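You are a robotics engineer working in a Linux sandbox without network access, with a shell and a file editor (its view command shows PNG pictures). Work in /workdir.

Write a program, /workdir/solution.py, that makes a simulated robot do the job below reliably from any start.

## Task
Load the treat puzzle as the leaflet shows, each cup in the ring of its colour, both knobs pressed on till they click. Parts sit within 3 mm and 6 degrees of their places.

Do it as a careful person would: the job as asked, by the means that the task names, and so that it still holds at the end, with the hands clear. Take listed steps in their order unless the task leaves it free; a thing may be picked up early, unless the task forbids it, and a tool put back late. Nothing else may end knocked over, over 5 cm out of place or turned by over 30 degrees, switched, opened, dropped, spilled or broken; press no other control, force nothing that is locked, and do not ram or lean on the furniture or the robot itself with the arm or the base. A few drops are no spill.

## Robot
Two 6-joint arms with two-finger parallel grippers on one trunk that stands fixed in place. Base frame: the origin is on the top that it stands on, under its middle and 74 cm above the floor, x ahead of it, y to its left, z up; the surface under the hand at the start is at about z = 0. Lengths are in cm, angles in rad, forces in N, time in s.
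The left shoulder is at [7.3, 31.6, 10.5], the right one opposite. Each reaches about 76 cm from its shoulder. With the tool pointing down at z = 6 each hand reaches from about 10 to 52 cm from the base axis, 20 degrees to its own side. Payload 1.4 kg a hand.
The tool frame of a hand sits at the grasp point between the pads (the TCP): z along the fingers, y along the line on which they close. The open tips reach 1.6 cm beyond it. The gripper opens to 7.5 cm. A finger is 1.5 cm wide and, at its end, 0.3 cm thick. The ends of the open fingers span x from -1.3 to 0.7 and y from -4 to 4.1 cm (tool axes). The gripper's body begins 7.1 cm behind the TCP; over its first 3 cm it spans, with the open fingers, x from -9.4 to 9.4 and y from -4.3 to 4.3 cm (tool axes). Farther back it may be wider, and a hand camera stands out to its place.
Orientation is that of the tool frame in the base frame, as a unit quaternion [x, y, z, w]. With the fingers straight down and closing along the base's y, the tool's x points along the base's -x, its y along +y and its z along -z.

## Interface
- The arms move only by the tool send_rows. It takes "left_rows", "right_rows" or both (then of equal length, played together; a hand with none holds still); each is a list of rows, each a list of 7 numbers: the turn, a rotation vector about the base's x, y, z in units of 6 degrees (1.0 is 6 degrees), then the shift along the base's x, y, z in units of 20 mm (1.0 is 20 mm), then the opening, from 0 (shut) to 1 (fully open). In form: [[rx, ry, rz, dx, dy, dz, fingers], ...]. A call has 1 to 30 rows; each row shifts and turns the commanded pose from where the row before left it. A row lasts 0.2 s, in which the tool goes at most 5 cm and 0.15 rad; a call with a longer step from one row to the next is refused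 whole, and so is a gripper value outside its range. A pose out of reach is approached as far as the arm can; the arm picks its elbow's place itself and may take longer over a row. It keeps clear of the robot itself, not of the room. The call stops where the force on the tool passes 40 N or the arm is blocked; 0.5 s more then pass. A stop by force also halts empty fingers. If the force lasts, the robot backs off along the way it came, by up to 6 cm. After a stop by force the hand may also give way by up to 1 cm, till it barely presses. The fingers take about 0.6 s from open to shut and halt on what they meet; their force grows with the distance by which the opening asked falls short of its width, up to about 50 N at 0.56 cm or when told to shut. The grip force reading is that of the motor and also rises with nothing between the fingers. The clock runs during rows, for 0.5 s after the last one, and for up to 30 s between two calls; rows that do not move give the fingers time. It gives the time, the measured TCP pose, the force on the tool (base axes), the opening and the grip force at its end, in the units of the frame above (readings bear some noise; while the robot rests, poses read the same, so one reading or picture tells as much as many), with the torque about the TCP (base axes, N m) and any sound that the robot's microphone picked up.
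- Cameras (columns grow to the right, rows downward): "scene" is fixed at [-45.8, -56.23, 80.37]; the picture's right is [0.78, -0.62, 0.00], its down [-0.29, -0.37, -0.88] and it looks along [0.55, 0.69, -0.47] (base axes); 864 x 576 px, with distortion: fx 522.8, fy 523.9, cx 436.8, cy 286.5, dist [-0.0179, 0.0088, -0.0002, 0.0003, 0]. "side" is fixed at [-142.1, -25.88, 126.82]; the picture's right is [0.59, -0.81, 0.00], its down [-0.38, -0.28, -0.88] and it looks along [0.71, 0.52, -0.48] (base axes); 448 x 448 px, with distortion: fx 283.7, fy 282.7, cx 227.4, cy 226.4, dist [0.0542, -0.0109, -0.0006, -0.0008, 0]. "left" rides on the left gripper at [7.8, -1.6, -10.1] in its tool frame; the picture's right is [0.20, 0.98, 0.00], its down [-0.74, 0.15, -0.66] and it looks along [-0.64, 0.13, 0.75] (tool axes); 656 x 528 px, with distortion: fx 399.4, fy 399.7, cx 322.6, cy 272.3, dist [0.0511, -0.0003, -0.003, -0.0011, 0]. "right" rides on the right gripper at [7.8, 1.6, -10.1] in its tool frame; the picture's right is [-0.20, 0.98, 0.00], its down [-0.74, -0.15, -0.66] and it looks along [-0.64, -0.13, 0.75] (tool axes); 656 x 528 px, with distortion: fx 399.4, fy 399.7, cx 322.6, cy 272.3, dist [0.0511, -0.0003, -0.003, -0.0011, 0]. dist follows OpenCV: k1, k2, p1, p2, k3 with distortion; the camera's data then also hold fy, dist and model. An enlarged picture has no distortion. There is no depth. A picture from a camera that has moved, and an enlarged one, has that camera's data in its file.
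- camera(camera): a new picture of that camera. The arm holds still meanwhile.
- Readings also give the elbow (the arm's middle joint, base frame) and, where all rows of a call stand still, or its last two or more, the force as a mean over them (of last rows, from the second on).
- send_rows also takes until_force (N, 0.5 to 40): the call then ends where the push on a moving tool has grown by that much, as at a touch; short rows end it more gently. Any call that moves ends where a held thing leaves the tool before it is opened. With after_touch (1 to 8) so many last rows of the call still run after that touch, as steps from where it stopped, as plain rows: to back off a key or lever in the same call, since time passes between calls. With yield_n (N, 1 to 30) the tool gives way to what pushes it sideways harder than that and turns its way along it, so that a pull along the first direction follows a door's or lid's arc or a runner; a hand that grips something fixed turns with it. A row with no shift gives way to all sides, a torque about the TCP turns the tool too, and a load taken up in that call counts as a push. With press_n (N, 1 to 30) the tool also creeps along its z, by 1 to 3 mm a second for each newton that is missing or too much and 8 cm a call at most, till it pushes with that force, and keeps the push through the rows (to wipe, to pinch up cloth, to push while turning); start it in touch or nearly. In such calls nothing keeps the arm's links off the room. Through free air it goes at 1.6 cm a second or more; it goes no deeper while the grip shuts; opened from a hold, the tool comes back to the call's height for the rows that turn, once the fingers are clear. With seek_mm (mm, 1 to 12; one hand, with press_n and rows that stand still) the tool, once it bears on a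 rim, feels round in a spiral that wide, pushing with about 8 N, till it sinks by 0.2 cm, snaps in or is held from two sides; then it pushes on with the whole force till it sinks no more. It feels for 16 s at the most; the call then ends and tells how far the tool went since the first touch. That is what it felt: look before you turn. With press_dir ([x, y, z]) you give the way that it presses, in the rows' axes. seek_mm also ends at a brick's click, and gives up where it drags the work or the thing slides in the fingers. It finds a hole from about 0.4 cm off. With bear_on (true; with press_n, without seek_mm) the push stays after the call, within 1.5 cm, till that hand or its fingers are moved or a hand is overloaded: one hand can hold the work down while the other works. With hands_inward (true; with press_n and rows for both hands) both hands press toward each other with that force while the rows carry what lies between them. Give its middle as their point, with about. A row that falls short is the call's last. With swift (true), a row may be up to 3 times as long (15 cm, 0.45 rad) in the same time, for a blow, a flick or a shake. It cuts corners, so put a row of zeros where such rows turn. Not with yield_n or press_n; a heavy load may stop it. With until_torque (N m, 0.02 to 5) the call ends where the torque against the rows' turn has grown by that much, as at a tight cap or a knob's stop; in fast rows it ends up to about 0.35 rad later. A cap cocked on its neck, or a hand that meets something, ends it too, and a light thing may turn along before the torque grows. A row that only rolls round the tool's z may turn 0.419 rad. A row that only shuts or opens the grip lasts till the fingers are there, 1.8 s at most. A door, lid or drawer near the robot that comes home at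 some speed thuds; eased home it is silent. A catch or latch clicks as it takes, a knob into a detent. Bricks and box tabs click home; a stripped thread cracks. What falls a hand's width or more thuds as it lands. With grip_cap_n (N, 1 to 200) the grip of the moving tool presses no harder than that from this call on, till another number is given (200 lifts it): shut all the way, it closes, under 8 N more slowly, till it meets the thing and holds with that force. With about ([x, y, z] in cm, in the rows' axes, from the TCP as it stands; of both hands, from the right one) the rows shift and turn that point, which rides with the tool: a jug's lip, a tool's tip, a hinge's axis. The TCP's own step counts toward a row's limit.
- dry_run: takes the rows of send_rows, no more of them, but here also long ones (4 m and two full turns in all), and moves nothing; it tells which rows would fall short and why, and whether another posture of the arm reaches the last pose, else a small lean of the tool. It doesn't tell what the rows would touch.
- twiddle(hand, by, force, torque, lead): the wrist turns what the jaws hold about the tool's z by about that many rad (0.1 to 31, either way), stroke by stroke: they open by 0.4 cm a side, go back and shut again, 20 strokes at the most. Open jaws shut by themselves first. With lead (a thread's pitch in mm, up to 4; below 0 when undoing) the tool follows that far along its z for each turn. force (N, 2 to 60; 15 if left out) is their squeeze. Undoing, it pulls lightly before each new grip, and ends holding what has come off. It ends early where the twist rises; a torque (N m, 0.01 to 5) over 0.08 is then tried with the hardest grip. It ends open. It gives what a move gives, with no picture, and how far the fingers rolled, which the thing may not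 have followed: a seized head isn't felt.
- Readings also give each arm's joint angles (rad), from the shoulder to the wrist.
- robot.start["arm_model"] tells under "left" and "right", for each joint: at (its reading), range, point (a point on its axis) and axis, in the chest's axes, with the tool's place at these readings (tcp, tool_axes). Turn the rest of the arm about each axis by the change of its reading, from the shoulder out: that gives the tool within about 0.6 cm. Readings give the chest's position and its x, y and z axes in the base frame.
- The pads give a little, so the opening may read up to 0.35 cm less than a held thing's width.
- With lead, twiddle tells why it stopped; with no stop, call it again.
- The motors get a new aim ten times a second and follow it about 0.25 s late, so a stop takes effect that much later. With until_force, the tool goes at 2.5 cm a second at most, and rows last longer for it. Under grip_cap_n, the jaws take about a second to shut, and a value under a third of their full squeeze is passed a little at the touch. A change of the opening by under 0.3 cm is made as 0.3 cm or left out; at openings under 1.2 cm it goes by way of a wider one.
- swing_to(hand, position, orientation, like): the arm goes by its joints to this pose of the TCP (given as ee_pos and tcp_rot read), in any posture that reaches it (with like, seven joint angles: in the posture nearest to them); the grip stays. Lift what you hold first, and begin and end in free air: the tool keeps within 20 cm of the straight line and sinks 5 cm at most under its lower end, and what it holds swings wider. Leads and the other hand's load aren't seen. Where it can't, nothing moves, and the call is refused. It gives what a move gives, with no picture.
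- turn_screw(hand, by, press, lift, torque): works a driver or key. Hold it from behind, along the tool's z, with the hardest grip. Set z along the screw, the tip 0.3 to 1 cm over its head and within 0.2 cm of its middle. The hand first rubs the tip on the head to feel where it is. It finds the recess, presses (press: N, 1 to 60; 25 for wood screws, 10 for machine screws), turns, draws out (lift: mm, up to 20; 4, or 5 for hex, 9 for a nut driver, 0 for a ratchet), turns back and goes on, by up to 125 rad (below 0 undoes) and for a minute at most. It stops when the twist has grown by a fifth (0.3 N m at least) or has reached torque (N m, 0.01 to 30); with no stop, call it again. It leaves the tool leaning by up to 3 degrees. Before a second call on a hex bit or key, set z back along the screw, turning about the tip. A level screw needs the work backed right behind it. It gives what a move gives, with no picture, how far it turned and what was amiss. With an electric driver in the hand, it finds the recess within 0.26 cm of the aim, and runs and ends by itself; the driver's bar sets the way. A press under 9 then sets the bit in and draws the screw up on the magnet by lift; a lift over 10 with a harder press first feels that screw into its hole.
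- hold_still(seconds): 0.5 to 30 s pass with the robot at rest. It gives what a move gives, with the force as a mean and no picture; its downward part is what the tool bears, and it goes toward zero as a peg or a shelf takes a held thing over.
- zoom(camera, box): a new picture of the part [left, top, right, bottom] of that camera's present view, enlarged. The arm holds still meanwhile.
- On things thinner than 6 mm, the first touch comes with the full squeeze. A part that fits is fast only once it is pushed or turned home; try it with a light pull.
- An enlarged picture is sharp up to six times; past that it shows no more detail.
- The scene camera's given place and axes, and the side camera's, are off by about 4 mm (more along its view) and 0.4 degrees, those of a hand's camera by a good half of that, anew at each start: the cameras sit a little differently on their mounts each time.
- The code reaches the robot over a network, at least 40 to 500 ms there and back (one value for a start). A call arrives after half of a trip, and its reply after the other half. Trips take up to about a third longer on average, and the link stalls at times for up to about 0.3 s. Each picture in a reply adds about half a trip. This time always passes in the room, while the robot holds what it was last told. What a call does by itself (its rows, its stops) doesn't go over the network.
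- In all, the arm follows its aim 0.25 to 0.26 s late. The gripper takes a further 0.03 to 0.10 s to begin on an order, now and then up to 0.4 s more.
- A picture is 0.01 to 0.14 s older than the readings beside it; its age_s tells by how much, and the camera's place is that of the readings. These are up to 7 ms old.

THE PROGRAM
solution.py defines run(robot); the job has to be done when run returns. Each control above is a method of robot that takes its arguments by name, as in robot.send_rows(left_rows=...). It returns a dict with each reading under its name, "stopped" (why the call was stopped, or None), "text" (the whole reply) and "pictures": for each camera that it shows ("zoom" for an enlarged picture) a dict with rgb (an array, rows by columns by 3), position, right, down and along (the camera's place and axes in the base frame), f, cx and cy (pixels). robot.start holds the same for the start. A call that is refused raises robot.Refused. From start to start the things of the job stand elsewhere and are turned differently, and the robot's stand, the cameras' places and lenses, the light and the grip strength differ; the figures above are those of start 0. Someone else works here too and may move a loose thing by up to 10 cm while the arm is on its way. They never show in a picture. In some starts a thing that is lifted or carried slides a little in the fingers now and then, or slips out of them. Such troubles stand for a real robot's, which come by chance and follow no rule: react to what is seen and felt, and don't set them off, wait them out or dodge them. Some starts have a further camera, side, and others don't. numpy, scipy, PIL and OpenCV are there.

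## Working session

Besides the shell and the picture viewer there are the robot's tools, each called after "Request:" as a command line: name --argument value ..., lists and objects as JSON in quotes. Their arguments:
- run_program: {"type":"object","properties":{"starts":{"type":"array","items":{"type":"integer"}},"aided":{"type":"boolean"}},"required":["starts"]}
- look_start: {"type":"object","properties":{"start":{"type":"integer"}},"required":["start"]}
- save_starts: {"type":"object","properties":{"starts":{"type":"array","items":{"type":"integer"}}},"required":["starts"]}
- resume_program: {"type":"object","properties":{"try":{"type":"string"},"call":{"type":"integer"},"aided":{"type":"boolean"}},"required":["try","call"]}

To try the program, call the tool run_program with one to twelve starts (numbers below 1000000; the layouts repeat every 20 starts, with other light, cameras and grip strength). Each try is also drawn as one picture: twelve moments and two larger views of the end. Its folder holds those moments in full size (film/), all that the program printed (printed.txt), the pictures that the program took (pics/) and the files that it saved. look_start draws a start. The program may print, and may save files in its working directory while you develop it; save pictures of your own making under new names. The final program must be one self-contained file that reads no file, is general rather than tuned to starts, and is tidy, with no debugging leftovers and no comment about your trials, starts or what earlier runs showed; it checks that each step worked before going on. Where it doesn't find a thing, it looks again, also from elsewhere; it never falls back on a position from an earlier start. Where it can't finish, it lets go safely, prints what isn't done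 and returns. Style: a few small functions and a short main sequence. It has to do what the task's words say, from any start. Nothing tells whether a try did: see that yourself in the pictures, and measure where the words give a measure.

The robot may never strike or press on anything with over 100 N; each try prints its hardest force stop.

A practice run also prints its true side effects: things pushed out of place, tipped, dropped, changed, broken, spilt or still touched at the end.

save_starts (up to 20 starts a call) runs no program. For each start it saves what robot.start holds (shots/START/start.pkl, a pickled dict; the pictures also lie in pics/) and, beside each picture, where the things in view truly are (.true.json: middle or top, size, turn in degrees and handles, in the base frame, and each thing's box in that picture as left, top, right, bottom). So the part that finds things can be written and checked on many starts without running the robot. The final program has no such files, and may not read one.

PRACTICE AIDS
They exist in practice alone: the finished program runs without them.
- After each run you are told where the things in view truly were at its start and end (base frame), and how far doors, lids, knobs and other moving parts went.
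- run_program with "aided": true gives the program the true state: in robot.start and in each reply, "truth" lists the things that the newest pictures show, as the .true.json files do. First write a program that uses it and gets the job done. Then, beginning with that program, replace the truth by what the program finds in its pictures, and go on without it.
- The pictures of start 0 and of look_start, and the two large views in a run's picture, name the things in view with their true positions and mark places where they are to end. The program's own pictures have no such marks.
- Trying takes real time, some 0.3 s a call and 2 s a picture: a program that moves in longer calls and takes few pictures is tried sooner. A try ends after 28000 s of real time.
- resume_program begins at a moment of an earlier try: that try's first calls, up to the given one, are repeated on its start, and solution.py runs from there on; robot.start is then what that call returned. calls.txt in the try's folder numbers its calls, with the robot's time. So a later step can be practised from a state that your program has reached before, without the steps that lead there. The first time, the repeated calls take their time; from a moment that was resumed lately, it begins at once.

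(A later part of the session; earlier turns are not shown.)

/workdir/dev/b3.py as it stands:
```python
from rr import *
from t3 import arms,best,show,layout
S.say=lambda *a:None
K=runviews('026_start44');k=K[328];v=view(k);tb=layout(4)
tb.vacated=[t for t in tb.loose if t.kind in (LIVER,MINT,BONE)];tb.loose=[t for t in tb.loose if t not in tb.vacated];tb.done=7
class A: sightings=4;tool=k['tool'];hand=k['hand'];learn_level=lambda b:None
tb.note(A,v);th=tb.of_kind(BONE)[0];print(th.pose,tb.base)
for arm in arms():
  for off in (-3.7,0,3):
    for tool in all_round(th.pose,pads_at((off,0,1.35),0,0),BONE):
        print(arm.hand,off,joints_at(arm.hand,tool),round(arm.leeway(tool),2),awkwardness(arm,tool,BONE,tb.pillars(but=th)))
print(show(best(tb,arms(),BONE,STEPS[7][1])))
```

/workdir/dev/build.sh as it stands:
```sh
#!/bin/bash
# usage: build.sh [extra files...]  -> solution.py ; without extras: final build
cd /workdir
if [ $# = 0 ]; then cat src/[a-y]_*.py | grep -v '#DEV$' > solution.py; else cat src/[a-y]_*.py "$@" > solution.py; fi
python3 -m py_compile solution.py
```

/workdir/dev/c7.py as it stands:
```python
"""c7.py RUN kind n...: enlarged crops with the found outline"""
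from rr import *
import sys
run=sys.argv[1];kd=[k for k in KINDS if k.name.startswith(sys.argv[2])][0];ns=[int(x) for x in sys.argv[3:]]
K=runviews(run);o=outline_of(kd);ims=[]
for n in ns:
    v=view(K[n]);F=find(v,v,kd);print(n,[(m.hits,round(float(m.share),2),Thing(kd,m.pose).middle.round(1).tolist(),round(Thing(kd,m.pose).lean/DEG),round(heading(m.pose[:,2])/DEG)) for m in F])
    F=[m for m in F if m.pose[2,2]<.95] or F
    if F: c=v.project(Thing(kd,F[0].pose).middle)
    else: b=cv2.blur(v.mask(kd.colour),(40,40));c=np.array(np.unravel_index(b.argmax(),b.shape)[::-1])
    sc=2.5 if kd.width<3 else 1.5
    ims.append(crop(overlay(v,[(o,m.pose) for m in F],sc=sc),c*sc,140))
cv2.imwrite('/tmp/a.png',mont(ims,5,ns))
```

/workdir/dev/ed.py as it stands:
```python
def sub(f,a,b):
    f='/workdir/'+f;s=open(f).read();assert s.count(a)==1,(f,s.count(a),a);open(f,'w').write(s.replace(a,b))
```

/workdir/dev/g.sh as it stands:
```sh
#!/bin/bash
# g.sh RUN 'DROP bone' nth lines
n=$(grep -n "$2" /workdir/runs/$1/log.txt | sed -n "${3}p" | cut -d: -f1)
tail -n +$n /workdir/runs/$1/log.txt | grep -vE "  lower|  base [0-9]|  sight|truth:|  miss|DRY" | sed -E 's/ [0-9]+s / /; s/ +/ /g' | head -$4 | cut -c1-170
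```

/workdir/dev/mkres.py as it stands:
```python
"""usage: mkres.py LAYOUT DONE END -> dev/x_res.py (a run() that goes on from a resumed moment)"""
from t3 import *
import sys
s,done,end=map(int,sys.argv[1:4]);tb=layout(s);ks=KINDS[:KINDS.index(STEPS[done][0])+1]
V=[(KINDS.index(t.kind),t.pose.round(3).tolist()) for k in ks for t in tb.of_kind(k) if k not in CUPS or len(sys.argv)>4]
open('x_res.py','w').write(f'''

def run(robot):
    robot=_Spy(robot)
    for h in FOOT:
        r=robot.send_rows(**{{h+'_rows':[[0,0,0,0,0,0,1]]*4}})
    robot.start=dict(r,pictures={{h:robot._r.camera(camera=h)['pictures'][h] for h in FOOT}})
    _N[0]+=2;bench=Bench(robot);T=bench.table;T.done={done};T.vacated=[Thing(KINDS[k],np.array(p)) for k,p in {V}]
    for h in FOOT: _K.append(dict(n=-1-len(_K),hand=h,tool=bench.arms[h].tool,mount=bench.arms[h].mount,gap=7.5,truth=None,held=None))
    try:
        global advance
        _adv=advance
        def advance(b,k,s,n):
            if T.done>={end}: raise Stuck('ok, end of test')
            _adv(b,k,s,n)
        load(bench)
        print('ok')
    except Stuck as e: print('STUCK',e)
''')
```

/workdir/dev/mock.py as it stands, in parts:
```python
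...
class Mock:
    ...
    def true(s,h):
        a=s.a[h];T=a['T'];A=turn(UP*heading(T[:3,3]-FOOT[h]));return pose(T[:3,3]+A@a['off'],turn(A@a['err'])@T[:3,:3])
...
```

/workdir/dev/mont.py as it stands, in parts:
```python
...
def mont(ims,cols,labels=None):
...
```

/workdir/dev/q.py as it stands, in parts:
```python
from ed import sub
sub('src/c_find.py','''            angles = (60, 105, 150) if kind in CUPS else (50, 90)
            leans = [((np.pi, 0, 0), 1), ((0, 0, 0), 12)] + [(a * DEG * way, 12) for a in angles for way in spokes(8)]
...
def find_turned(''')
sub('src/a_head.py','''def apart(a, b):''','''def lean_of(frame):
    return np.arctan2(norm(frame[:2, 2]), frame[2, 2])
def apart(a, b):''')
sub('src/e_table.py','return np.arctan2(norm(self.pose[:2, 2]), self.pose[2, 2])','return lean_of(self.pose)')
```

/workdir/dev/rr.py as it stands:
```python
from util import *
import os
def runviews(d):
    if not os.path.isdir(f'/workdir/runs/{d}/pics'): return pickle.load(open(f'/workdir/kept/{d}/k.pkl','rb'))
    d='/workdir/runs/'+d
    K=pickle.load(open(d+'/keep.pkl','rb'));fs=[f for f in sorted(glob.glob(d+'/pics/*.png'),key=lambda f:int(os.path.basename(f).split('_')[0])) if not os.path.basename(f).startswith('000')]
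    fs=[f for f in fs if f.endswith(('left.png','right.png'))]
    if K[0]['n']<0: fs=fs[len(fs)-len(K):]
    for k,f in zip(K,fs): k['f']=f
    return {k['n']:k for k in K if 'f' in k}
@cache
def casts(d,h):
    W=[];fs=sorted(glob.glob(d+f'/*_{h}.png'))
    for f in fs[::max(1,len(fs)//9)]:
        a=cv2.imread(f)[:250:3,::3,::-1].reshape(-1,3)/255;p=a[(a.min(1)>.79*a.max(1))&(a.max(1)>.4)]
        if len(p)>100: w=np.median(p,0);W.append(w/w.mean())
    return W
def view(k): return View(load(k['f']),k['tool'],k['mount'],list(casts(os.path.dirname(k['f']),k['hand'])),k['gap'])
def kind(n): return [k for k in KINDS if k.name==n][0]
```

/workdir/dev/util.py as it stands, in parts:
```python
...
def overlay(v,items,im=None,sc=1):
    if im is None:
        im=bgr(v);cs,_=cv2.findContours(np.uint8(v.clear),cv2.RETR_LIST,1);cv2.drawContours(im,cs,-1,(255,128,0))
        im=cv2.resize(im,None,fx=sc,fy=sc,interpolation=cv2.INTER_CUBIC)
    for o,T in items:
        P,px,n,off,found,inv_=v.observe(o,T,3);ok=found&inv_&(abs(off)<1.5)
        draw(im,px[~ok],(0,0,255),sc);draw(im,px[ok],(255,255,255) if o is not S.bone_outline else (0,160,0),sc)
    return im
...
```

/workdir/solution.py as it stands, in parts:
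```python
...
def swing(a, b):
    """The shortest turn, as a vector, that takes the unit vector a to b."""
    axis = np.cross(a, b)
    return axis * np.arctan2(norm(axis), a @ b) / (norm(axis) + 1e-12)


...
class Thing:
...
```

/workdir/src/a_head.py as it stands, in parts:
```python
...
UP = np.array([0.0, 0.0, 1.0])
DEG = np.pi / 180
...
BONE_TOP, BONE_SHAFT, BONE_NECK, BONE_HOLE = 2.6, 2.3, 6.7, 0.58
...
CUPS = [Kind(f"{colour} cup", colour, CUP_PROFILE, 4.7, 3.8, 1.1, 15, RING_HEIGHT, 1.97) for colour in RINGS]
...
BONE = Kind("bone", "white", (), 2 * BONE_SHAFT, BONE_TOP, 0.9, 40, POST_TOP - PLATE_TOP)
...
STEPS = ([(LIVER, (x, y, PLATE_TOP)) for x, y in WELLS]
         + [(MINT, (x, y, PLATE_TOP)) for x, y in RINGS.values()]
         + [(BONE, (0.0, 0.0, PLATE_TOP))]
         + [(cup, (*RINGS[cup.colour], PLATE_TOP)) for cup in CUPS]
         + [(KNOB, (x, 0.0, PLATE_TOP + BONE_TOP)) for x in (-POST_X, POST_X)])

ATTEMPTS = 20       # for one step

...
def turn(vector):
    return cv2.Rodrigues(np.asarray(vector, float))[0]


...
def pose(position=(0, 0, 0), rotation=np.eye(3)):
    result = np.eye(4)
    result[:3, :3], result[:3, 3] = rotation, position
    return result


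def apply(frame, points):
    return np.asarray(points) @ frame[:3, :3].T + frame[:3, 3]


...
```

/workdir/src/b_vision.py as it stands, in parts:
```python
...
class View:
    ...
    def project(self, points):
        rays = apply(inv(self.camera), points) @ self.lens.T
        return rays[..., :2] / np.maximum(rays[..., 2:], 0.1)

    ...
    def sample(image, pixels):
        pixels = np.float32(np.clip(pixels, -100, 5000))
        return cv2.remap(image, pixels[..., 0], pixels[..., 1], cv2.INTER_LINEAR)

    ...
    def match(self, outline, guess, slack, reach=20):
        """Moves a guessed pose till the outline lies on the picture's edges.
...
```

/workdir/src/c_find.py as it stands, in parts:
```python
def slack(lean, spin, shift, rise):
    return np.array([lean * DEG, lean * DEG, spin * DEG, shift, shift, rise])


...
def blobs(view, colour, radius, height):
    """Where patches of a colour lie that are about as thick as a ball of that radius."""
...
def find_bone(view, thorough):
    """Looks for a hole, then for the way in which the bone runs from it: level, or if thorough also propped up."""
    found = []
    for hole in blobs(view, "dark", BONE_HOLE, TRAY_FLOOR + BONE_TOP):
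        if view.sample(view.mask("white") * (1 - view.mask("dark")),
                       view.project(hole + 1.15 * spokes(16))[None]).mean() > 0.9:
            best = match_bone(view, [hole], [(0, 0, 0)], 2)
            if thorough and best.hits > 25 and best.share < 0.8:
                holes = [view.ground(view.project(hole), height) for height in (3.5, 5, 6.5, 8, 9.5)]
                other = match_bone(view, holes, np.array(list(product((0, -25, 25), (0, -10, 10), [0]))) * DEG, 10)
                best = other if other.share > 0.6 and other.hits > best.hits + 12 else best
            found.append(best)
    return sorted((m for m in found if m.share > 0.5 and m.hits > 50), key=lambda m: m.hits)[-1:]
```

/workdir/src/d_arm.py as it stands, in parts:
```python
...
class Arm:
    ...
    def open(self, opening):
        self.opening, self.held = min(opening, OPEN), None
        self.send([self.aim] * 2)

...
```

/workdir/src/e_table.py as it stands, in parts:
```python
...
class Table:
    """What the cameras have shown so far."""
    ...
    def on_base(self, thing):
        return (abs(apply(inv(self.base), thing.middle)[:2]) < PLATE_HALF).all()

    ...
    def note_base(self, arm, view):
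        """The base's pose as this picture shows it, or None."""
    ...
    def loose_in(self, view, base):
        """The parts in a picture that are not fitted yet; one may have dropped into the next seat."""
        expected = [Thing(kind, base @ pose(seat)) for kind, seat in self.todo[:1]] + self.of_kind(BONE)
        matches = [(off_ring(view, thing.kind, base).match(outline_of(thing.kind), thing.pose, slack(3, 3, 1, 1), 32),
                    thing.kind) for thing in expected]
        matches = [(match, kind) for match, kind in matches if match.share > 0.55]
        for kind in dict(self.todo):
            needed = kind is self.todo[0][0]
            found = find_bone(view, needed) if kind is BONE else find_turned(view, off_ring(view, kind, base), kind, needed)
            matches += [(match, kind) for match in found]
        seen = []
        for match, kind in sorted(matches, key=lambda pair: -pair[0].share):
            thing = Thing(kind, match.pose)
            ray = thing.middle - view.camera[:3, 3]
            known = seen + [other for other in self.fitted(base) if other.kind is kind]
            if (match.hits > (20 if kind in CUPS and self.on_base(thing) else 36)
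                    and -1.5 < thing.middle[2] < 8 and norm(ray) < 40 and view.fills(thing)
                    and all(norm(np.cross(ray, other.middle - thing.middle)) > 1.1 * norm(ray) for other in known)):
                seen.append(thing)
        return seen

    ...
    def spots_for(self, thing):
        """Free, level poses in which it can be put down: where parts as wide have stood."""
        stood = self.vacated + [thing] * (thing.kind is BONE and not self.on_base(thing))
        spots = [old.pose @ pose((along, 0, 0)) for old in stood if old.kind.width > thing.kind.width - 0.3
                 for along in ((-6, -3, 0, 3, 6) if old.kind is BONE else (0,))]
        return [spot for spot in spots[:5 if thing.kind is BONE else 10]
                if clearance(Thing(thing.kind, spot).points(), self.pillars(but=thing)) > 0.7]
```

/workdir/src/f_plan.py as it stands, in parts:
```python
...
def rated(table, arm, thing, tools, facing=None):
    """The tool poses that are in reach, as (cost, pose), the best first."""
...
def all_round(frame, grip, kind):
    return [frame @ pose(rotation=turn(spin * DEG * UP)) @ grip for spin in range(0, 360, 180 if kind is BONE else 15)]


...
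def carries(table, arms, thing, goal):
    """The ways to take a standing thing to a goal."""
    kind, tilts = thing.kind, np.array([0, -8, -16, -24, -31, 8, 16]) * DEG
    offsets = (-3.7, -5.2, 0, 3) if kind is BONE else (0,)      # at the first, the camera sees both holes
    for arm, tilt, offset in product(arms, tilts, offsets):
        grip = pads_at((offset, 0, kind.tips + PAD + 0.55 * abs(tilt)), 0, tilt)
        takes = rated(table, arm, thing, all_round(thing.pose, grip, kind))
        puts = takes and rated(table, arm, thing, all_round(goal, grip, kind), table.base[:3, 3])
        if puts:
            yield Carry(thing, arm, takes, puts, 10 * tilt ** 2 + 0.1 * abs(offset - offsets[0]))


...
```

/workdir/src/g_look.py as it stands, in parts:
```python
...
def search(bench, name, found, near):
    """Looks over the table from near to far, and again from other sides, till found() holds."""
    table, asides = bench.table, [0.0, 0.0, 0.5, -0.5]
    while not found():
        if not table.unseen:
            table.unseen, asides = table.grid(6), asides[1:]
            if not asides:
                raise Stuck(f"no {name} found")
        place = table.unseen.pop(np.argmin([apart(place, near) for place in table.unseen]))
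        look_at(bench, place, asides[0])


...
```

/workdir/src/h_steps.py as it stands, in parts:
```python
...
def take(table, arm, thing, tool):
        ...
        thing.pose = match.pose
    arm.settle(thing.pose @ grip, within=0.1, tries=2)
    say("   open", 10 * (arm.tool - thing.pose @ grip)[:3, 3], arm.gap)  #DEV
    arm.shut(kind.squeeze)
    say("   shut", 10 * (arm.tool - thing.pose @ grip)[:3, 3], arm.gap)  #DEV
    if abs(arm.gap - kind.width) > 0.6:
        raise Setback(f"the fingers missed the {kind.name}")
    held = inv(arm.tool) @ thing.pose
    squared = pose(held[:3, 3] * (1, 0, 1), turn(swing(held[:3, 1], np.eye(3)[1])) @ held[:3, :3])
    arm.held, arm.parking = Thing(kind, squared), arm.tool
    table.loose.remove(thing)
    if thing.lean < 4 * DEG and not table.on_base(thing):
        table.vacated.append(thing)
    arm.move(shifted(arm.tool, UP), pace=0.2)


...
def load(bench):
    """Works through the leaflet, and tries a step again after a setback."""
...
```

View /tmp/a.png

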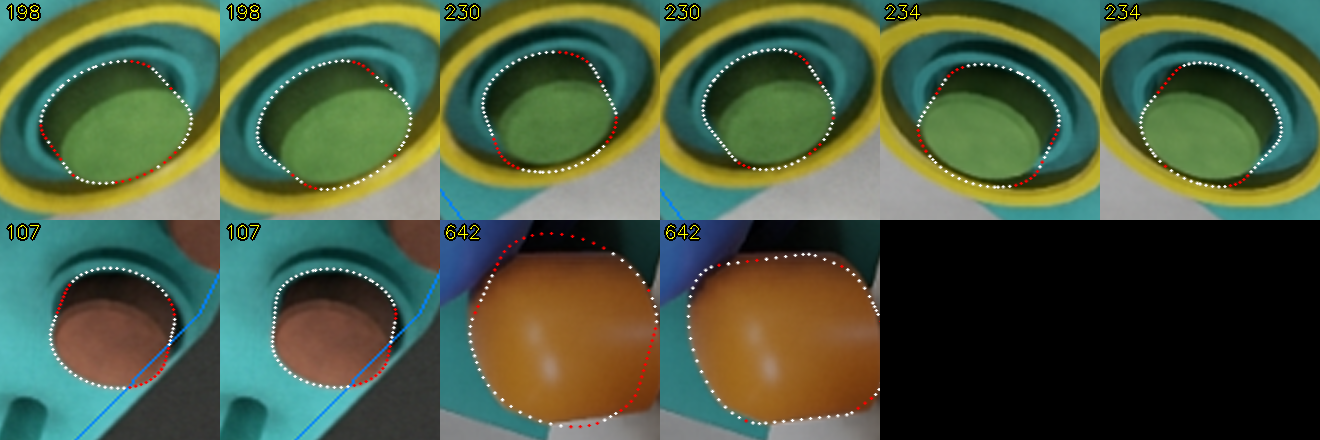

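```bash
cd /workdir/dev && python3 c7.py 026_start46 blue 682 688; ./g.sh 026_start46 'DROP blue' 1 40 | cut -c1-150
```

```text
682 [(84, 1.0, [15.4, 23.4, 1.7], 179, -169)]
688 [(101, 0.99, [15.1, 23.8, 2.5], 179, 118)]
#672 DROP blue cup [34.9 23.9 10.5]
#672 SETBACK test drop of the blue cup
#676 seen left 
#676 TRUE [([15.3, 22.8, 2.4], 152), ([7.7, -8.9, 1.9], 0)]
#678 LOOK left [37. 15.9] [33.4 17.5]
#679 seen left 
#679 TRUE [([15.3, 22.8, 2.4], 152), ([7.7, -8.9, 1.9], 0)]
#681 LOOK left [24. 28.9] [22.3 25.2]
#682 seen left blue[15.4 23.4 3.7]L-1.00
#682 TRUE [([15.3, 22.8, 2.4], 152), ([7.7, -8.9, 1.9], 0)]
#686 PLAN blue cup False right 10.4 tilt -45 [15.5 22.6 2.7] 98 [38.3 -8.2 4. ] 127 tilt 35
#688 seen right blue[15.1 23.8 4.4]L-1.00
#688 TRUE [([15.3, 22.8, 2.4], 152), ([7.7, -8.9, 1.9], 0)]
#692 pick [-1.4 -0.5 0.9] 108 0.96
#694 pick [-0.2 -0.9 -0.3] 67 0.93
#696 open [-0.7 1.9 0.5] 6.12
#697 shut [-0.4 1.7 0.7] 4.64
#711 seen right blue[37.7 -8.3 3.7]L-0.28
#711 TRUE [([38.4, -9.2, 3.1], 107), ([7.7, -8.9, 1.9], 0)]
#715 PLAN blue cup False right 5.0 tilt -45 [ 39.1 -10.4 4.1] 110 [36.7 3.5 3.8] 157 tilt 44
#717 seen right blue[36.9 -8. 3.2]L-0.32
#717 TRUE [([38.4, -9.2, 3.1], 107), ([7.7, -8.9, 1.9], 0)]
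#720 pick [-0.2 1.2 1.9] 58 0.81
#722 pick [ 0.5 1.9 -0.2] 46 0.68
#723 open [-0.6 -0.7 0.1] 6.16
#724 shut [0.4 1. 2.4] 4.88
#732 STRAIN [ -4.2 -1.5 -15.2] [-0.4 1.4 2.9]
#738 seen right blue[37.6 2.9 1.2]
#738 TRUE [([37.1, 3.1, 2.7], 0), ([7.7, -8.9, 1.9], 0)]
#742 PLAN blue cup True left 1.0 tilt -16 [37.4 3.1 4. ] -45 [41.6 30.4 4.6] -33 tilt -16
#744 seen left blue[36.9 3.9 0.5]
#744 TRUE [([37.1, 3.1, 2.7], 0), ([7.7, -8.9, 1.9], 0)]
#748 pick [0.6 2. 0.1] 72 1.0
#750 pick [0.7 0. 0.9] 71 0.99
#751 open [-0.8 -0.4 0.6] 6.03
#752 shut [-1.5 0.1 -1.4] 4.61
#756 held [-0.1 -0. -0.5] [-0. 0. -0.] 47 47 0.98 
#756 seen left 
#765 seated? [ 0.6 -0.4 -0. ]
#769 RESULT blue cup [-0.2 -0.8 0. ] 25 1.0
```

View /tmp/a.png

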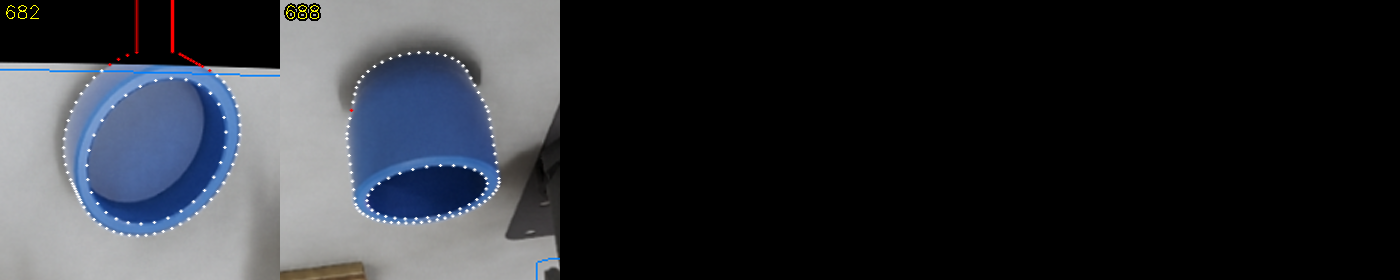

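```bash
cd /workdir/dev && python3 - <<'E'
from t3 import *
import collections
mn=collections.defaultdict(list)
for s in range(20):
    T={}
    for c in ['scene','left','right','side']:
        try:
            for t in json.load(open(f'../shots/{s}/pics/000_{c}.true.json'))['things']: T[(t['name'],tuple(t['centre']))]=t
        except FileNotFoundError: pass
    trays=[t for t in T.values() if 'tray' in t['name']]
    if s==0: print([(t['name'],t['centre'],t['size']) for t in trays])
    for t in T.values():
        if t['name'] in('liver treat','mint treat','lock knob','hiding cup','bone cover'):
            d=max((np.array(r['size'][:2])/2-abs(apply(inv(pose(r['centre'],turn(r['yaw']*DEG*UP))),t['centre'])[:2])).min() for r in trays)
            mn[t['name']].append(d)
for k,v in mn.items(): print(k,np.percentile(v,[0,10,50,100]))
E
python3 -c "
import cv2
a=cv2.imread('/workdir/start0/pics/000_scene.png');cv2.imwrite('/tmp/a.png',cv2.resize(a[230:480,300:700],None,fx=2,fy=2,interpolation=cv2.INTER_CUBIC))"
```

```text
[]Traceback (most recent call last):
  File "<stdin>", line 14, in <module>
ValueError: max() iterable argument is empty
```

View /tmp/a.png

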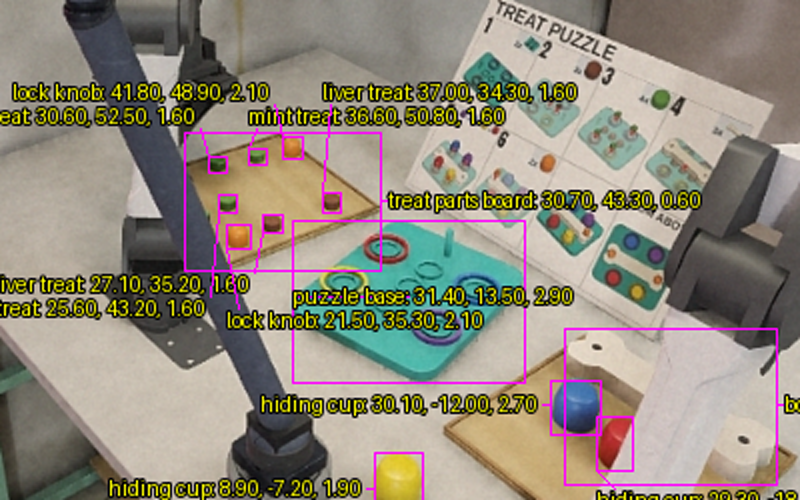

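```bash
cd /workdir/dev && python3 - <<'E'
from ed import *
sub('src/e_table.py','''        """Free, level poses in which it can be put down: where parts as wide have stood."""
        stood = self.vacated + [thing] * (thing.kind is BONE and not self.on_base(thing))
        spots = [old.pose @ pose((along, 0, 0)) for old in stood if old.kind.width > thing.kind.width - 0.3
                 for along in ((-6, -3, 0, 3, 6) if old.kind is BONE else (0,))]
        return [spot for spot in spots[:5 if thing.kind is BONE else 10]
''','''        """Free, level poses in which it can be put down: where parts have stood."""
        stood = self.vacated
        if thing.kind is BONE:
            stood = [old for old in (*stood, thing) if old.kind is BONE and not self.on_base(old)][:1]
        spots = [old.pose @ pose((along, 0, 0)) for old in stood[:len(STEPS)]
                 for along in ((-6, -3, 0, 3, 6) if old.kind is BONE else (0,))]
        return [spot for spot in spots
''')
sub('src/a_head.py','ATTEMPTS = 20 ','ATTEMPTS = 30 ')
sub('src/f_plan.py','''        takes = rated(table, arm, thing, all_round(thing.pose, grip, kind))
        puts =''','''        takes = rated(table, arm, thing, all_round(thing.pose @ short_roll, grip, kind))
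        puts =''')
sub('src/f_plan.py','''    for arm, tilt, offset in product(arms, tilts, offsets):
''','''    roll = np.clip(-0.7 * thing.pose[2, 1], -0.42, 0.42) * (kind is BONE)    # which the fingers take out as they shut
    short_roll = pose(kind.height / 2 * UP, turn((roll, 0, 0))) @ pose(-kind.height / 2 * UP)
    for arm, tilt, offset in product(arms, tilts, offsets):
''')
E
./build.sh dev/hooks.py; python3 b3.py | tail -1; python3 - <<'E'
from rr import *
S.say=lambda *a:None
for run,ns in (('026_start44',(320,363,406,434)),):
  K=runviews(run)
  for n in ns:
    k=K[n];v=view(k);tb=Table();tb.done=7
    class A: sightings=4;tool=k['tool'];hand=k['hand'];learn_level=lambda b:None
    b=tb.note_base(A,v)
    if b is not None: m=v.match(bone_outline,b@pose(STEPS[7][1]),slack(3,3,1,1),32);print(n,m.hits,m.share)
E
```

```text
l5.8t13
320 39 0.9285714285714286
363 40 0.975609756097561
406 39 0.9285714285714286
434 38 0.9047619047619048
```

```bash
cd /workdir/dev && python3 - <<'E'
from ed import *
sub('src/f_plan.py','''    roll = np.clip(-0.7 * thing.pose[2, 1], -0.42, 0.42) * (kind is BONE)    # which the fingers take out as they shut
    short_roll = pose(kind.height / 2 * UP, turn((roll, 0, 0))) @ pose(-kind.height / 2 * UP)
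''','''    stand = thing.pose
    if kind is BONE and abs(stand[2, 1]) > 0.4:     # it leans on its edge: the fingers square it as they shut
        stand = pose(thing.middle, stand[:3, :3] @ turn((-0.42 * np.sign(stand[2, 1]), 0, 0))) @ pose(-BONE_TOP / 2 * UP)
''')
sub('src/f_plan.py','all_round(thing.pose @ short_roll, grip, kind)','all_round(stand, grip, kind)')
sub('src/e_table.py','''            if (match.hits > (20 if kind in CUPS and self.on_base(thing) else 36)
''','''            if (match.hits > (50 if kind is BONE else 20 if kind in CUPS and self.on_base(thing) else 36)
''')
sub('src/c_find.py','''    return sorted((m for m in found if m.share > 0.5 and m.hits > 50), key=lambda m: m.hits)[-1:]''','''    return sorted((match for match in found if match.share > 0.5), key=lambda match: match.hits)[-1:]''')
E
python3 mkres.py 4 7 8; cd ..; dev/build.sh dev/hooks.py dev/x_res.py; sed -n '303,311p' runs/026_start44/calls.txt
```

```text
303 440.4 s send_rows
304 441.9 s send_rows
305 445.7 s send_rows
306 446.6 s swing_to
307 447.8 s send_rows
308 448.7 s send_rows
309 449.9 s send_rows
310 450.1 s camera
311 456.5 s send_rows
```

Request:
resume_program --try "026_start44" --call 310 --aided true

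```text
start 44: the program ran to its end; ended at 1076 s after 375 calls; force stops 0; side effects: none; picture: runs/027_start44/film.png
truly, at the start (base frame, cm): puzzle base middle [34.3, 14.3, 2.9], turned 84.0 degrees; mint treat middle [38.9, 50.8, 1.6], turned 50.0 degrees; liver treat middle [40.0, 44.6, 1.6], turned 42.0 degrees; mint treat middle [32.9, 42.7, 1.6], turned -112.0 degrees; liver treat middle [27.9, 48.9, 1.6], turned -63.0 degrees; mint treat middle [27.9, 40.7, 1.6], turned 61.0 degrees; liver treat middle [35.7, 34.9, 1.6], turned -46.0 degrees; mint treat middle [23.4, 43.0, 1.6], turned -86.0 degrees; hiding cup middle [29.5, -6.4, 2.7], turned 160.0 degrees; hiding cup middle [32.8, -23.8, 2.7], turned -73.0 degrees; hiding cup middle [10.1, -12.6, 1.9], turned -60.0 degrees; hiding cup middle [23.8, -14.9, 2.7], turned -71.0 degrees; bone cover middle [39.6, -15.2, 2.1], turned -85.0 degrees; lock knob middle [21.3, 52.0, 2.1], turned -13.0 degrees; lock knob middle [21.7, 38.3, 2.1], turned -30.0 degrees; treat parts board middle [30.6, 43.5, 0.6], turned -86.0 degrees
truly, at the end (base frame, cm): puzzle base middle [34.3, 14.3, 2.9], turned 84.0 degrees; mint treat middle [28.1, 19.5, 2.6], turned 45.0 degrees; liver treat middle [34.4, 14.4, 2.6], turned -69.0 degrees; mint treat middle [41.3, 18.2, 2.6], turned 107.0 degrees; liver treat middle [34.6, 18.7, 2.6], turned 144.0 degrees; mint treat middle [40.4, 9.0, 2.6], turned 101.0 degrees; liver treat middle [33.8, 9.9, 2.6], turned -21.0 degrees; mint treat middle [27.2, 10.3, 2.6], turned -121.0 degrees; hiding cup middle [29.5, -6.4, 2.7], turned 160.0 degrees; hiding cup middle [32.8, -23.8, 2.7], turned -73.0 degrees; hiding cup middle [10.1, -12.6, 1.9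], turned -60.0 degrees; hiding cup middle [23.8, -14.9, 2.7], turned -71.0 degrees; bone cover middle [36.3, 8.6, 4.6], turned -85.0 degrees; lock knob middle [21.3, 52.0, 2.1], turned -13.0 degrees; lock knob middle [21.7, 38.3, 2.1], turned -30.0 degrees; treat parts board middle [30.6, 43.5, 0.6], turned -86.0 degrees
STUCK no bone found
```

```bash
cd /workdir/dev && grep -v '  base ' ../runs/027_start44/log.txt | cut -c1-130 | head -50; grep -c LOOK ../runs/027_start44/log.txt; grep -c 'bone\[' ../runs/027_start44/log.txt
```

```text
#9 466s LOOK left [24.  0.] [21.9  3.4]
#10 466s    seen left blue[28.9 -7.5  0.7]
#13 476s LOOK right [33.3 13.3] [26.9  3.2]
#14 476s    seen right 
#16 480s LOOK right [ 37.  -12.7] [ 33.5 -14.6]
#17 480s    seen right red [ 32.  -23.3   0.5] blue[29.5 -5.6  0.4]
#19 482s LOOK right [ 24.  -12.7] [ 21.1 -15.4]
#20 482s    seen right red [ 31.8 -23.5   0.5] blue[29.2 -5.8  0.2] purp[ 23.2 -14.1   0.4]
#23 490s LOOK left [50.   0.3] [33.4 11.5]
#24 490s    seen left 
#27 497s LOOK right [ 24.  -25.7] [ 21.7 -22.4]
#28 497s    seen right 
#31 505s LOOK right [ 11.  -12.7] [ 20.5 -20. ]
#32 505s    seen right yell[  9.5 -11.5   0.1] blue[29.2 -6.   0.1] purp[ 23.1 -14.3   0.4]
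#35 516s LOOK left [50.  13.3] [31.3 20.4]
#36 516s    seen left 
#38 521s LOOK left [11.   0.3] [14.4  2.4]
#39 521s    seen left 
#41 524s LOOK left [11.  13.3] [20.5 20.7]
#42 524s    seen left 
#44 530s LOOK left [37.  26.3] [33.  26.8]
#45 530s    seen left 
#47 537s LOOK left [24.  26.3] [21.8 23. ]
#48 537s    seen left knob[21.6 37.6  1.6]
#50 540s LOOK left [50.  39.3] [30.4 35.2]
#51 540s    seen left 
#53 543s LOOK left [37.  52.3] [35.6 48.6]
#54 543s    seen left knob[21.  52.6  1.3]
#56 547s LOOK left [11.  52.3] [21.  45.6]
#57 547s    seen left knob[20.7 53.4  1.6] knob[21.4 39.7  1.3]
#60 555s LOOK right [ 38.  -16.7] [ 34.3 -18.2]
#61 555s    seen right red [ 32.2 -23.4   0.5]
#63 557s LOOK right [ 38.  -10.7] [ 34.6 -12.7]
#64 557s    seen right blue[29.2 -5.6  0.4]
#66 560s LOOK right [ 50.  -22.7] [ 31.9 -14.2]
#67 560s    seen right red [ 32.3 -23.5   0.8]
#69 564s LOOK right [ 26.  -16.7] [ 22.7 -18.9]
#70 564s    seen right red [ 32.2 -23.6   0.3] purp[ 23.5 -14.2   0.3]
#72 566s LOOK right [ 26.  -10.7] [ 23.1 -13.5]
#73 566s    seen right red [ 31.8 -23.4   0.5] blue[29.3 -5.8  0.2] purp[ 23.2 -14.1   0.4]
#76 575s LOOK left [38.   1.3] [34.   1.8]
#77 575s    seen left 
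#80 584s LOOK right [ 50.  -28.7] [ 33.2 -17.9]
#81 584s    seen right red [ 32.5 -23.5   0.6]
#83 588s LOOK right [26.  -4.7] [23.5 -7.8]
#84 588s    seen right blue[28.7 -5.7  0.4] purp[ 22.6 -14.    0.5]
#87 599s LOOK left [ 20.  -22.7] [ 16.9 -11.1]
#88 599s    seen left red [ 31.8 -25.2   1.6] yell[  9.  -14.3   0.5] blue[28.5 -7.9  1.2] purp[ 22.9 -16.5   1.3]
#90 602s LOOK left [26.   1.3] [23.7  4.6]
#91 602s    seen left blue[29.2 -7.6  0.8]
108
0
```

```bash
cd /workdir/dev && python3 - <<'E'
from ed import *
sub('src/g_look.py','[0.0, 0.0, 0.5, -0.5]','[0.0, 0.0, -1.0, 1.0]')
E
cd ..; dev/build.sh dev/hooks.py dev/x_res.py; sed -i 's/\[0.0, 0.0, -1.0, 1.0\]/[0.0, -1.0, 1.0]/' solution.py
```

```text
(no output)
```

Request:
resume_program --try "026_start44" --call 310 --aided true

```text
start 44: the program ran to its end; ended at 1648 s after 797 calls; force stops 0; side effects: none; picture: runs/028_start44/film.png
truly, at the start (base frame, cm): puzzle base middle [34.3, 14.3, 2.9], turned 84.0 degrees; mint treat middle [38.9, 50.8, 1.6], turned 50.0 degrees; liver treat middle [40.0, 44.6, 1.6], turned 42.0 degrees; mint treat middle [32.9, 42.7, 1.6], turned -112.0 degrees; liver treat middle [27.9, 48.9, 1.6], turned -63.0 degrees; mint treat middle [27.9, 40.7, 1.6], turned 61.0 degrees; liver treat middle [35.7, 34.9, 1.6], turned -46.0 degrees; mint treat middle [23.4, 43.0, 1.6], turned -86.0 degrees; hiding cup middle [29.5, -6.4, 2.7], turned 160.0 degrees; hiding cup middle [32.8, -23.8, 2.7], turned -73.0 degrees; hiding cup middle [10.1, -12.6, 1.9], turned -60.0 degrees; hiding cup middle [23.8, -14.9, 2.7], turned -71.0 degrees; bone cover middle [39.6, -15.2, 2.1], turned -85.0 degrees; lock knob middle [21.3, 52.0, 2.1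], turned -13.0 degrees; lock knob middle [21.7, 38.3, 2.1], turned -30.0 degrees; treat parts board middle [30.6, 43.5, 0.6], turned -86.0 degrees
truly, at the end (base frame, cm): puzzle base middle [34.3, 14.3, 2.9], turned 84.0 degrees; mint treat middle [28.1, 19.5, 2.6], turned 45.0 degrees; liver treat middle [34.4, 14.4, 2.6], turned -69.0 degrees; mint treat middle [41.3, 18.2, 2.6], turned 107.0 degrees; liver treat middle [34.6, 18.7, 2.6], turned 140.0 degrees; mint treat middle [40.4, 9.0, 2.6], turned 101.0 degrees; liver treat middle [33.8, 10.0, 2.6], turned -21.0 degrees; mint treat middle [27.2, 10.3, 2.6], turned -121.0 degrees; hiding cup middle [29.5, -6.4, 2.7], turned 160.0 degrees; hiding cup middle [32.8, -23.8, 2.7], turned -73.0 degrees; hiding cup middle [10.1, -12.6, 1.9], turned -60.0 degrees; hiding cup middle [23.8, -14.9, 2.7], turned -71.0 degrees; bone cover middle [34.3, 14.3, 3.1], turned -96.0 degrees; lock knob middle [21.7, 38.3, 2.1], turned -30.0 degrees; puzzle leaflet middle [59.7, 18.5, 13.3], turned -88.0 degrees; treat parts board middle [30.6, 43.5, 0.6], turned -86.0 degrees
Trying again: the bone is not where it was seen
Trying again: the bone has turned in the fingers
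Trying again: the fingers missed the bone
Trying again: the fingers missed the bone
Trying again: the bone is not where it was seen
Trying again: the bone has turned in the fingers
Trying again: the bone needs another grip
Trying again: the bone is not where it was seen
Trying again: the bone has turned in the fingers
Trying again: the fingers missed the bone
Trying again: the bone needs another grip
Trying again: the fingers missed the bone
Trying again: the bone is not where it was seen
Trying again: the bone is not where it was seen
STUCK ok, end of test
```

```bash
cd /workdir/dev && grep -E 'PLAN|SETBACK|shut|held|bone\[|pick|RESULT' ../runs/028_start44/log.txt | sed -E 's/ [0-9]+s / /; s/ +/ /g; s/(blue|red |purp|yell|knob)\[[^]]*\]//g' | cut -c1-120 | head -110
```

```text
#187 seen left bone[34.8 12.5 2.9]
#189 PLAN bone True left 0.8 tilt 0 [34.9 12.5 5.4] -89 [33.7 13.3 4.3] -95 tilt 0
#191 seen left bone[35.3 7.8 3.4]L0.79
#191 SETBACK the bone is not where it was seen
#195 seen left  bone[35.2 7.6 3.3]L0.79
#208 PLAN bone True left 5.5 tilt -13 [35.8 13.1 5.8] -81 [34.3 18.9 4.4] -95 tilt -16
#210 seen left bone[35.3 7.9 3.5]L0.80
#214 pick [-0.8 -1.1 0.3] 147 0.78
#216 pick [0.7 0.1 0.4] 125 0.69
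#218 shut [ 0.1 -0. -1. ] 5.15
#222 held [-0.5 -0.6 -0.4] [ 0.2 0.1 -0.9] 28 48 0.17 
#222 SETBACK the bone has turned in the fingers
#236 seen left bone[35.3 7.7 3.6]L0.80
#249 PLAN bone True left 5.6 tilt 12 [36. 11. 6.1] 99 [34.3 16.8 4.4] 85 tilt 16
#251 seen left bone[35.9 7.5 5. ]L0.85
#254 pick [-0.6 -0.1 1.8] 69 0.62
#256 pick [-0.6 -0.8 -0.4] 51 0.58
#258 shut [-1.3 -4.6 13.8] 0.0
#258 SETBACK the fingers missed the bone
#262 seen left bone[35.8 6.9 4.7]L0.89
#276 PLAN bone True left 5.2 tilt -24 [36.4 7.4 7.2] -81 [34.4 14.2 4.4] -95 tilt -24
#278 seen left  bone[34.7 9.1 5.6]L0.86
#282 pick [-2. 0.9 -0.6] 70 0.55
#285 pick [-0.4 1.9 -2.3] 70 0.53
#288 shut [-0.8 -1.6 10.2] 0.0
#288 SETBACK the fingers missed the bone
#305 PLAN bone True left 3.4 tilt -18 [35.2 9.7 7.8] -78 [34.4 14.2 4.4] -95 tilt -24
#307 SETBACK the bone is not where it was seen
#369 seen left bone[35.3 6.9 3.4]L0.84
#382 PLAN bone True right 5.3 tilt -19 [36.9 1.4 5.4] 95 [33.4 8. 4.4] 85 tilt -16
#384 seen right bone[35.4 8.4 3.3]L0.83
#388 pick [-0.3 0.1 1.5] 148 0.79
#391 pick [-1.2 1.7 0.9] 147 0.8
#393 shut [0.2 0.1 0.1] 5.15
#397 held [-0.3 0.9 -0.4] [-0.1 -0.1 0.7] 15 27 0.09 
#397 SETBACK the bone has turned in the fingers
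#410 seen right bone[35.3 8.7 3.5]L0.84
#423 PLAN bone True left 5.9 tilt 13 [35.9 11.9 6.1] 96 [34.7 18.4 4.4] 82 tilt 16
#425 seen left bone[35.9 7.1 4.9]L0.89
#425 SETBACK the bone needs another grip
#429 seen left bone[35.9 7. 4.8]L0.89
#442 PLAN bone True right 4.3 tilt -29 [36.6 6.6 7.3] 95 [34.3 13.2 4.4] 85 tilt -31
#444 SETBACK the bone is not where it was seen
#504 seen left bone[35.2 7.1 3.3]L0.85
#517 PLAN bone True right 7.4 tilt -19 [36.8 1.6 5.3] 95 [33.4 8. 4.4] 85 tilt -16
#519 seen right bone[35.4 8.7 3.3]L0.84
#526 pick [-1.8 1.2 2.4] 142 0.76
#528 pick [-0.1 0.2 -0.3] 137 0.73
#531 shut [0.6 1.3 1.2] 5.12
#535 held [-0.4 0.8 -0.6] [-0.1 0. 0.6] 16 29 0.1 
#535 SETBACK the bone has turned in the fingers
#546 seen right bone[35.3 8.9 3.5]L0.84
#559 PLAN bone True left 6.8 tilt 12 [36. 12.1 6.1] 96 [34.8 18.4 4.4] 82 tilt 16
#561 seen left bone[35.9 7.2 4.8]L0.89
#565 pick [-0.6 1. 2.2] 69 0.62
#567 pick [-1.3 -2. -0.3] 52 0.58
#570 shut [ 1.7 -6.3 12.2] 0.0
#570 SETBACK the fingers missed the bone
#574 seen left bone[35.8 6.4 4.9]L0.90
#587 PLAN bone True left 5.0 tilt -9 [36.8 3.6 7.3] -82 [34.6 16.6 4.4] 85 tilt -8
#589 seen left   bone[34.7 7.1 5.4]L0.88
#589 SETBACK the bone needs another grip
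#593 seen left  bone[34.9 6.7 4.6]L0.88
#606 PLAN bone True right 5.5 tilt -32 [35.7 6. 7. ] 99 [33.6 12.7 4.4] 85 tilt -24
#608 seen right bone[35.2 4.8 5.2]L0.88
#612 pick [-3.9 0.8 0.7] 71 0.56
#617 pick [-0.6 -0.3 -2.1] 69 0.51
#620 shut [-0.4 0.7 7.9] 0.0
#620 SETBACK the fingers missed the bone
#624 seen right bone[34.8 3.8 5.7]L0.88
#627 PLAN bone True left 2.7 tilt -13 [35.5 4.1 8.1] -82 [34.2 15.4 4.4] -98 tilt -16
#629 SETBACK the bone is not where it was seen
#633 seen left bone[34.6 7.1 5.6]L0.88
#646 PLAN bone True right 3.8 tilt -35 [35.4 6.3 7.9] 101 [33.6 12.8 4.4] 85 tilt -24
#648 SETBACK the bone is not where it was seen
#712 seen left bone[35.3 6.4 3.2]L0.88
#725 PLAN bone True left 7.1 tilt 4 [35.2 11.4 5.9] -81 [34.3 18.6 4.3] -95 tilt 0
#727 seen left bone[35.2 6.5 3.1]L0.88
#731 pick [2.2 0.7 0.2] 108 0.73
#733 pick [-0.6 -0.3 -0.1] 91 0.75
#735 shut [ 0.3 -0.3 1.2] 5.15
#739 held [ 0.1 -1.2 -0.3] [ 0.2 -0.2 -0.7] 41 38 0.41 
#765 held [-0.1 0.1 -5.2] [-2.7 -0. -0.3] 20 50 0.52 SLID
#797 RESULT bone [ 0. -0.2 0.1] 157 0.86
```

```bash
cd /workdir/dev && python3 - <<'E'
from ed import *
sub('src/h_steps.py','''    squared = pose(held[:3, 3] * (1, 0, 1), turn(swing(held[:3, 1], np.eye(3)[1])) @ held[:3, :3])
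    arm.held, arm.parking = Thing(kind, squared), arm.tool
''','''    if arm.gap < kind.width + 0.3:      # the pads have squared it
        held = pose(held[:3, 3] * (1, 0, 1), turn(swing(held[:3, 1], np.eye(3)[1])) @ held[:3, :3])
    arm.held, arm.parking = Thing(kind, held), arm.tool
''')
E
cd ..; dev/build.sh dev/hooks.py dev/x_res.py; sed -i 's/\[0.0, 0.0, -1.0, 1.0\]/[0.0, -1.0, 1.0]/' solution.py
```

```text
(no output)
```

Request:
resume_program --try "026_start44" --call 310 --aided true

```text
start 44: the program ran to its end; ended at 881 s after 260 calls; force stops 0; side effects: none; picture: runs/029_start44/film.png
truly, at the start (base frame, cm): puzzle base middle [34.3, 14.3, 2.9], turned 84.0 degrees; mint treat middle [38.9, 50.8, 1.6], turned 50.0 degrees; liver treat middle [40.0, 44.6, 1.6], turned 42.0 degrees; mint treat middle [32.9, 42.7, 1.6], turned -112.0 degrees; liver treat middle [27.9, 48.9, 1.6], turned -63.0 degrees; mint treat middle [27.9, 40.7, 1.6], turned 61.0 degrees; liver treat middle [35.7, 34.9, 1.6], turned -46.0 degrees; mint treat middle [23.4, 43.0, 1.6], turned -86.0 degrees; hiding cup middle [29.5, -6.4, 2.7], turned 160.0 degrees; hiding cup middle [32.8, -23.8, 2.7], turned -73.0 degrees; hiding cup middle [10.1, -12.6, 1.9], turned -60.0 degrees; hiding cup middle [23.8, -14.9, 2.7], turned -71.0 degrees; bone cover middle [39.6, -15.2, 2.1], turned -85.0 degrees; lock knob middle [21.3, 52.0, 2.1], turned -13.0 degrees; lock knob middle [21.7, 38.3, 2.1], turned -30.0 degrees; treat parts board middle [30.6, 43.5, 0.6], turned -86.0 degrees
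truly, at the end (base frame, cm): puzzle base middle [34.3, 14.3, 2.9], turned 84.0 degrees; mint treat middle [28.1, 19.5, 2.6], turned 45.0 degrees; liver treat middle [34.4, 14.4, 2.6], turned -69.0 degrees; mint treat middle [41.3, 18.2, 2.6], turned 107.0 degrees; liver treat middle [34.6, 18.7, 2.6], turned 144.0 degrees; mint treat middle [40.4, 9.0, 2.6], turned 101.0 degrees; liver treat middle [33.8, 9.9, 2.6], turned -21.0 degrees; mint treat middle [27.2, 10.3, 2.6], turned -121.0 degrees; hiding cup middle [29.5, -6.4, 2.7], turned 160.0 degrees; hiding cup middle [32.8, -23.8, 2.7], turned -73.0 degrees; hiding cup middle [10.1, -12.6, 1.9], turned -60.0 degrees; hiding cup middle [23.8, -14.9, 2.7], turned -71.0 degrees; bone cover middle [36.3, 8.6, 4.6], turned -85.0 degrees; lock knob middle [21.3, 52.0, 2.1], turned -13.0 degrees; lock knob middle [21.7, 38.3, 2.1], turned -30.0 degrees; treat parts board middle [30.6, 43.5, 0.6], turned -86.0 degrees
STUCK no bone found
```

```bash
cd /workdir/dev && cat > h.sh <<'E'
#!/bin/bash
grep -E 'PLAN|SETBACK|shut|held|DROP|RESULT|seated' /workdir/runs/$1/log.txt | sed -E 's/ [0-9]+s / /; s/ +/ /g' | awk -v a=${2:-0} -v b=${3:-99999} '{n=substr($1,2)+0} n>=a&&n<=b' | cut -c1-120
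E
chmod +x h.sh; ./h.sh 029_start44 | head -40
```

```text
(no output)
```

```bash
cd /workdir/dev && python3 - <<'E'
from rr import *
K=runviews('029_start44');P=np.array([[ 0.09,0.79,0.6,35.36],[-0.99,0.1,0.02,7.71],[-0.05,-0.6,0.8,3.66],[0,0,0,1]])
ims=[];lab=[]
for n,k in K.items():
    if n<0: continue
    cam=k['tool']@k['mount']
    H=[h for h in apply(P,[(8.8,0,2.6),(-8.8,0,2.6)]) if (cam[:3,3]-h)@P[:3,2]>.25*norm(cam[:3,3]-h)]
    if not H: continue
    v=view(k)
    if any(v.sample(v.clear,v.project(h[None])[None]).min()>.5 for h in H):
        F=find_bone(v,True);print(n,[(m.hits,round(m.share,2)) for m in F],len(blobs(v,'dark',BONE_HOLE,3.4)))
        ims.append(cv2.resize(overlay(v,[(bone_outline,m.pose) for m in F]),None,fx=.5,fy=.5));lab.append(n)
cv2.imwrite('/tmp/a.png',mont(ims[:12],4,lab[:12]))
E
```

```text
24 [] 21
45 [] 16
64 [] 5
67 [] 10
80 [] 20
83 [] 22
101 [] 31
172 [] 29
194 [] 18
208 [] 14
233 [] 16
```

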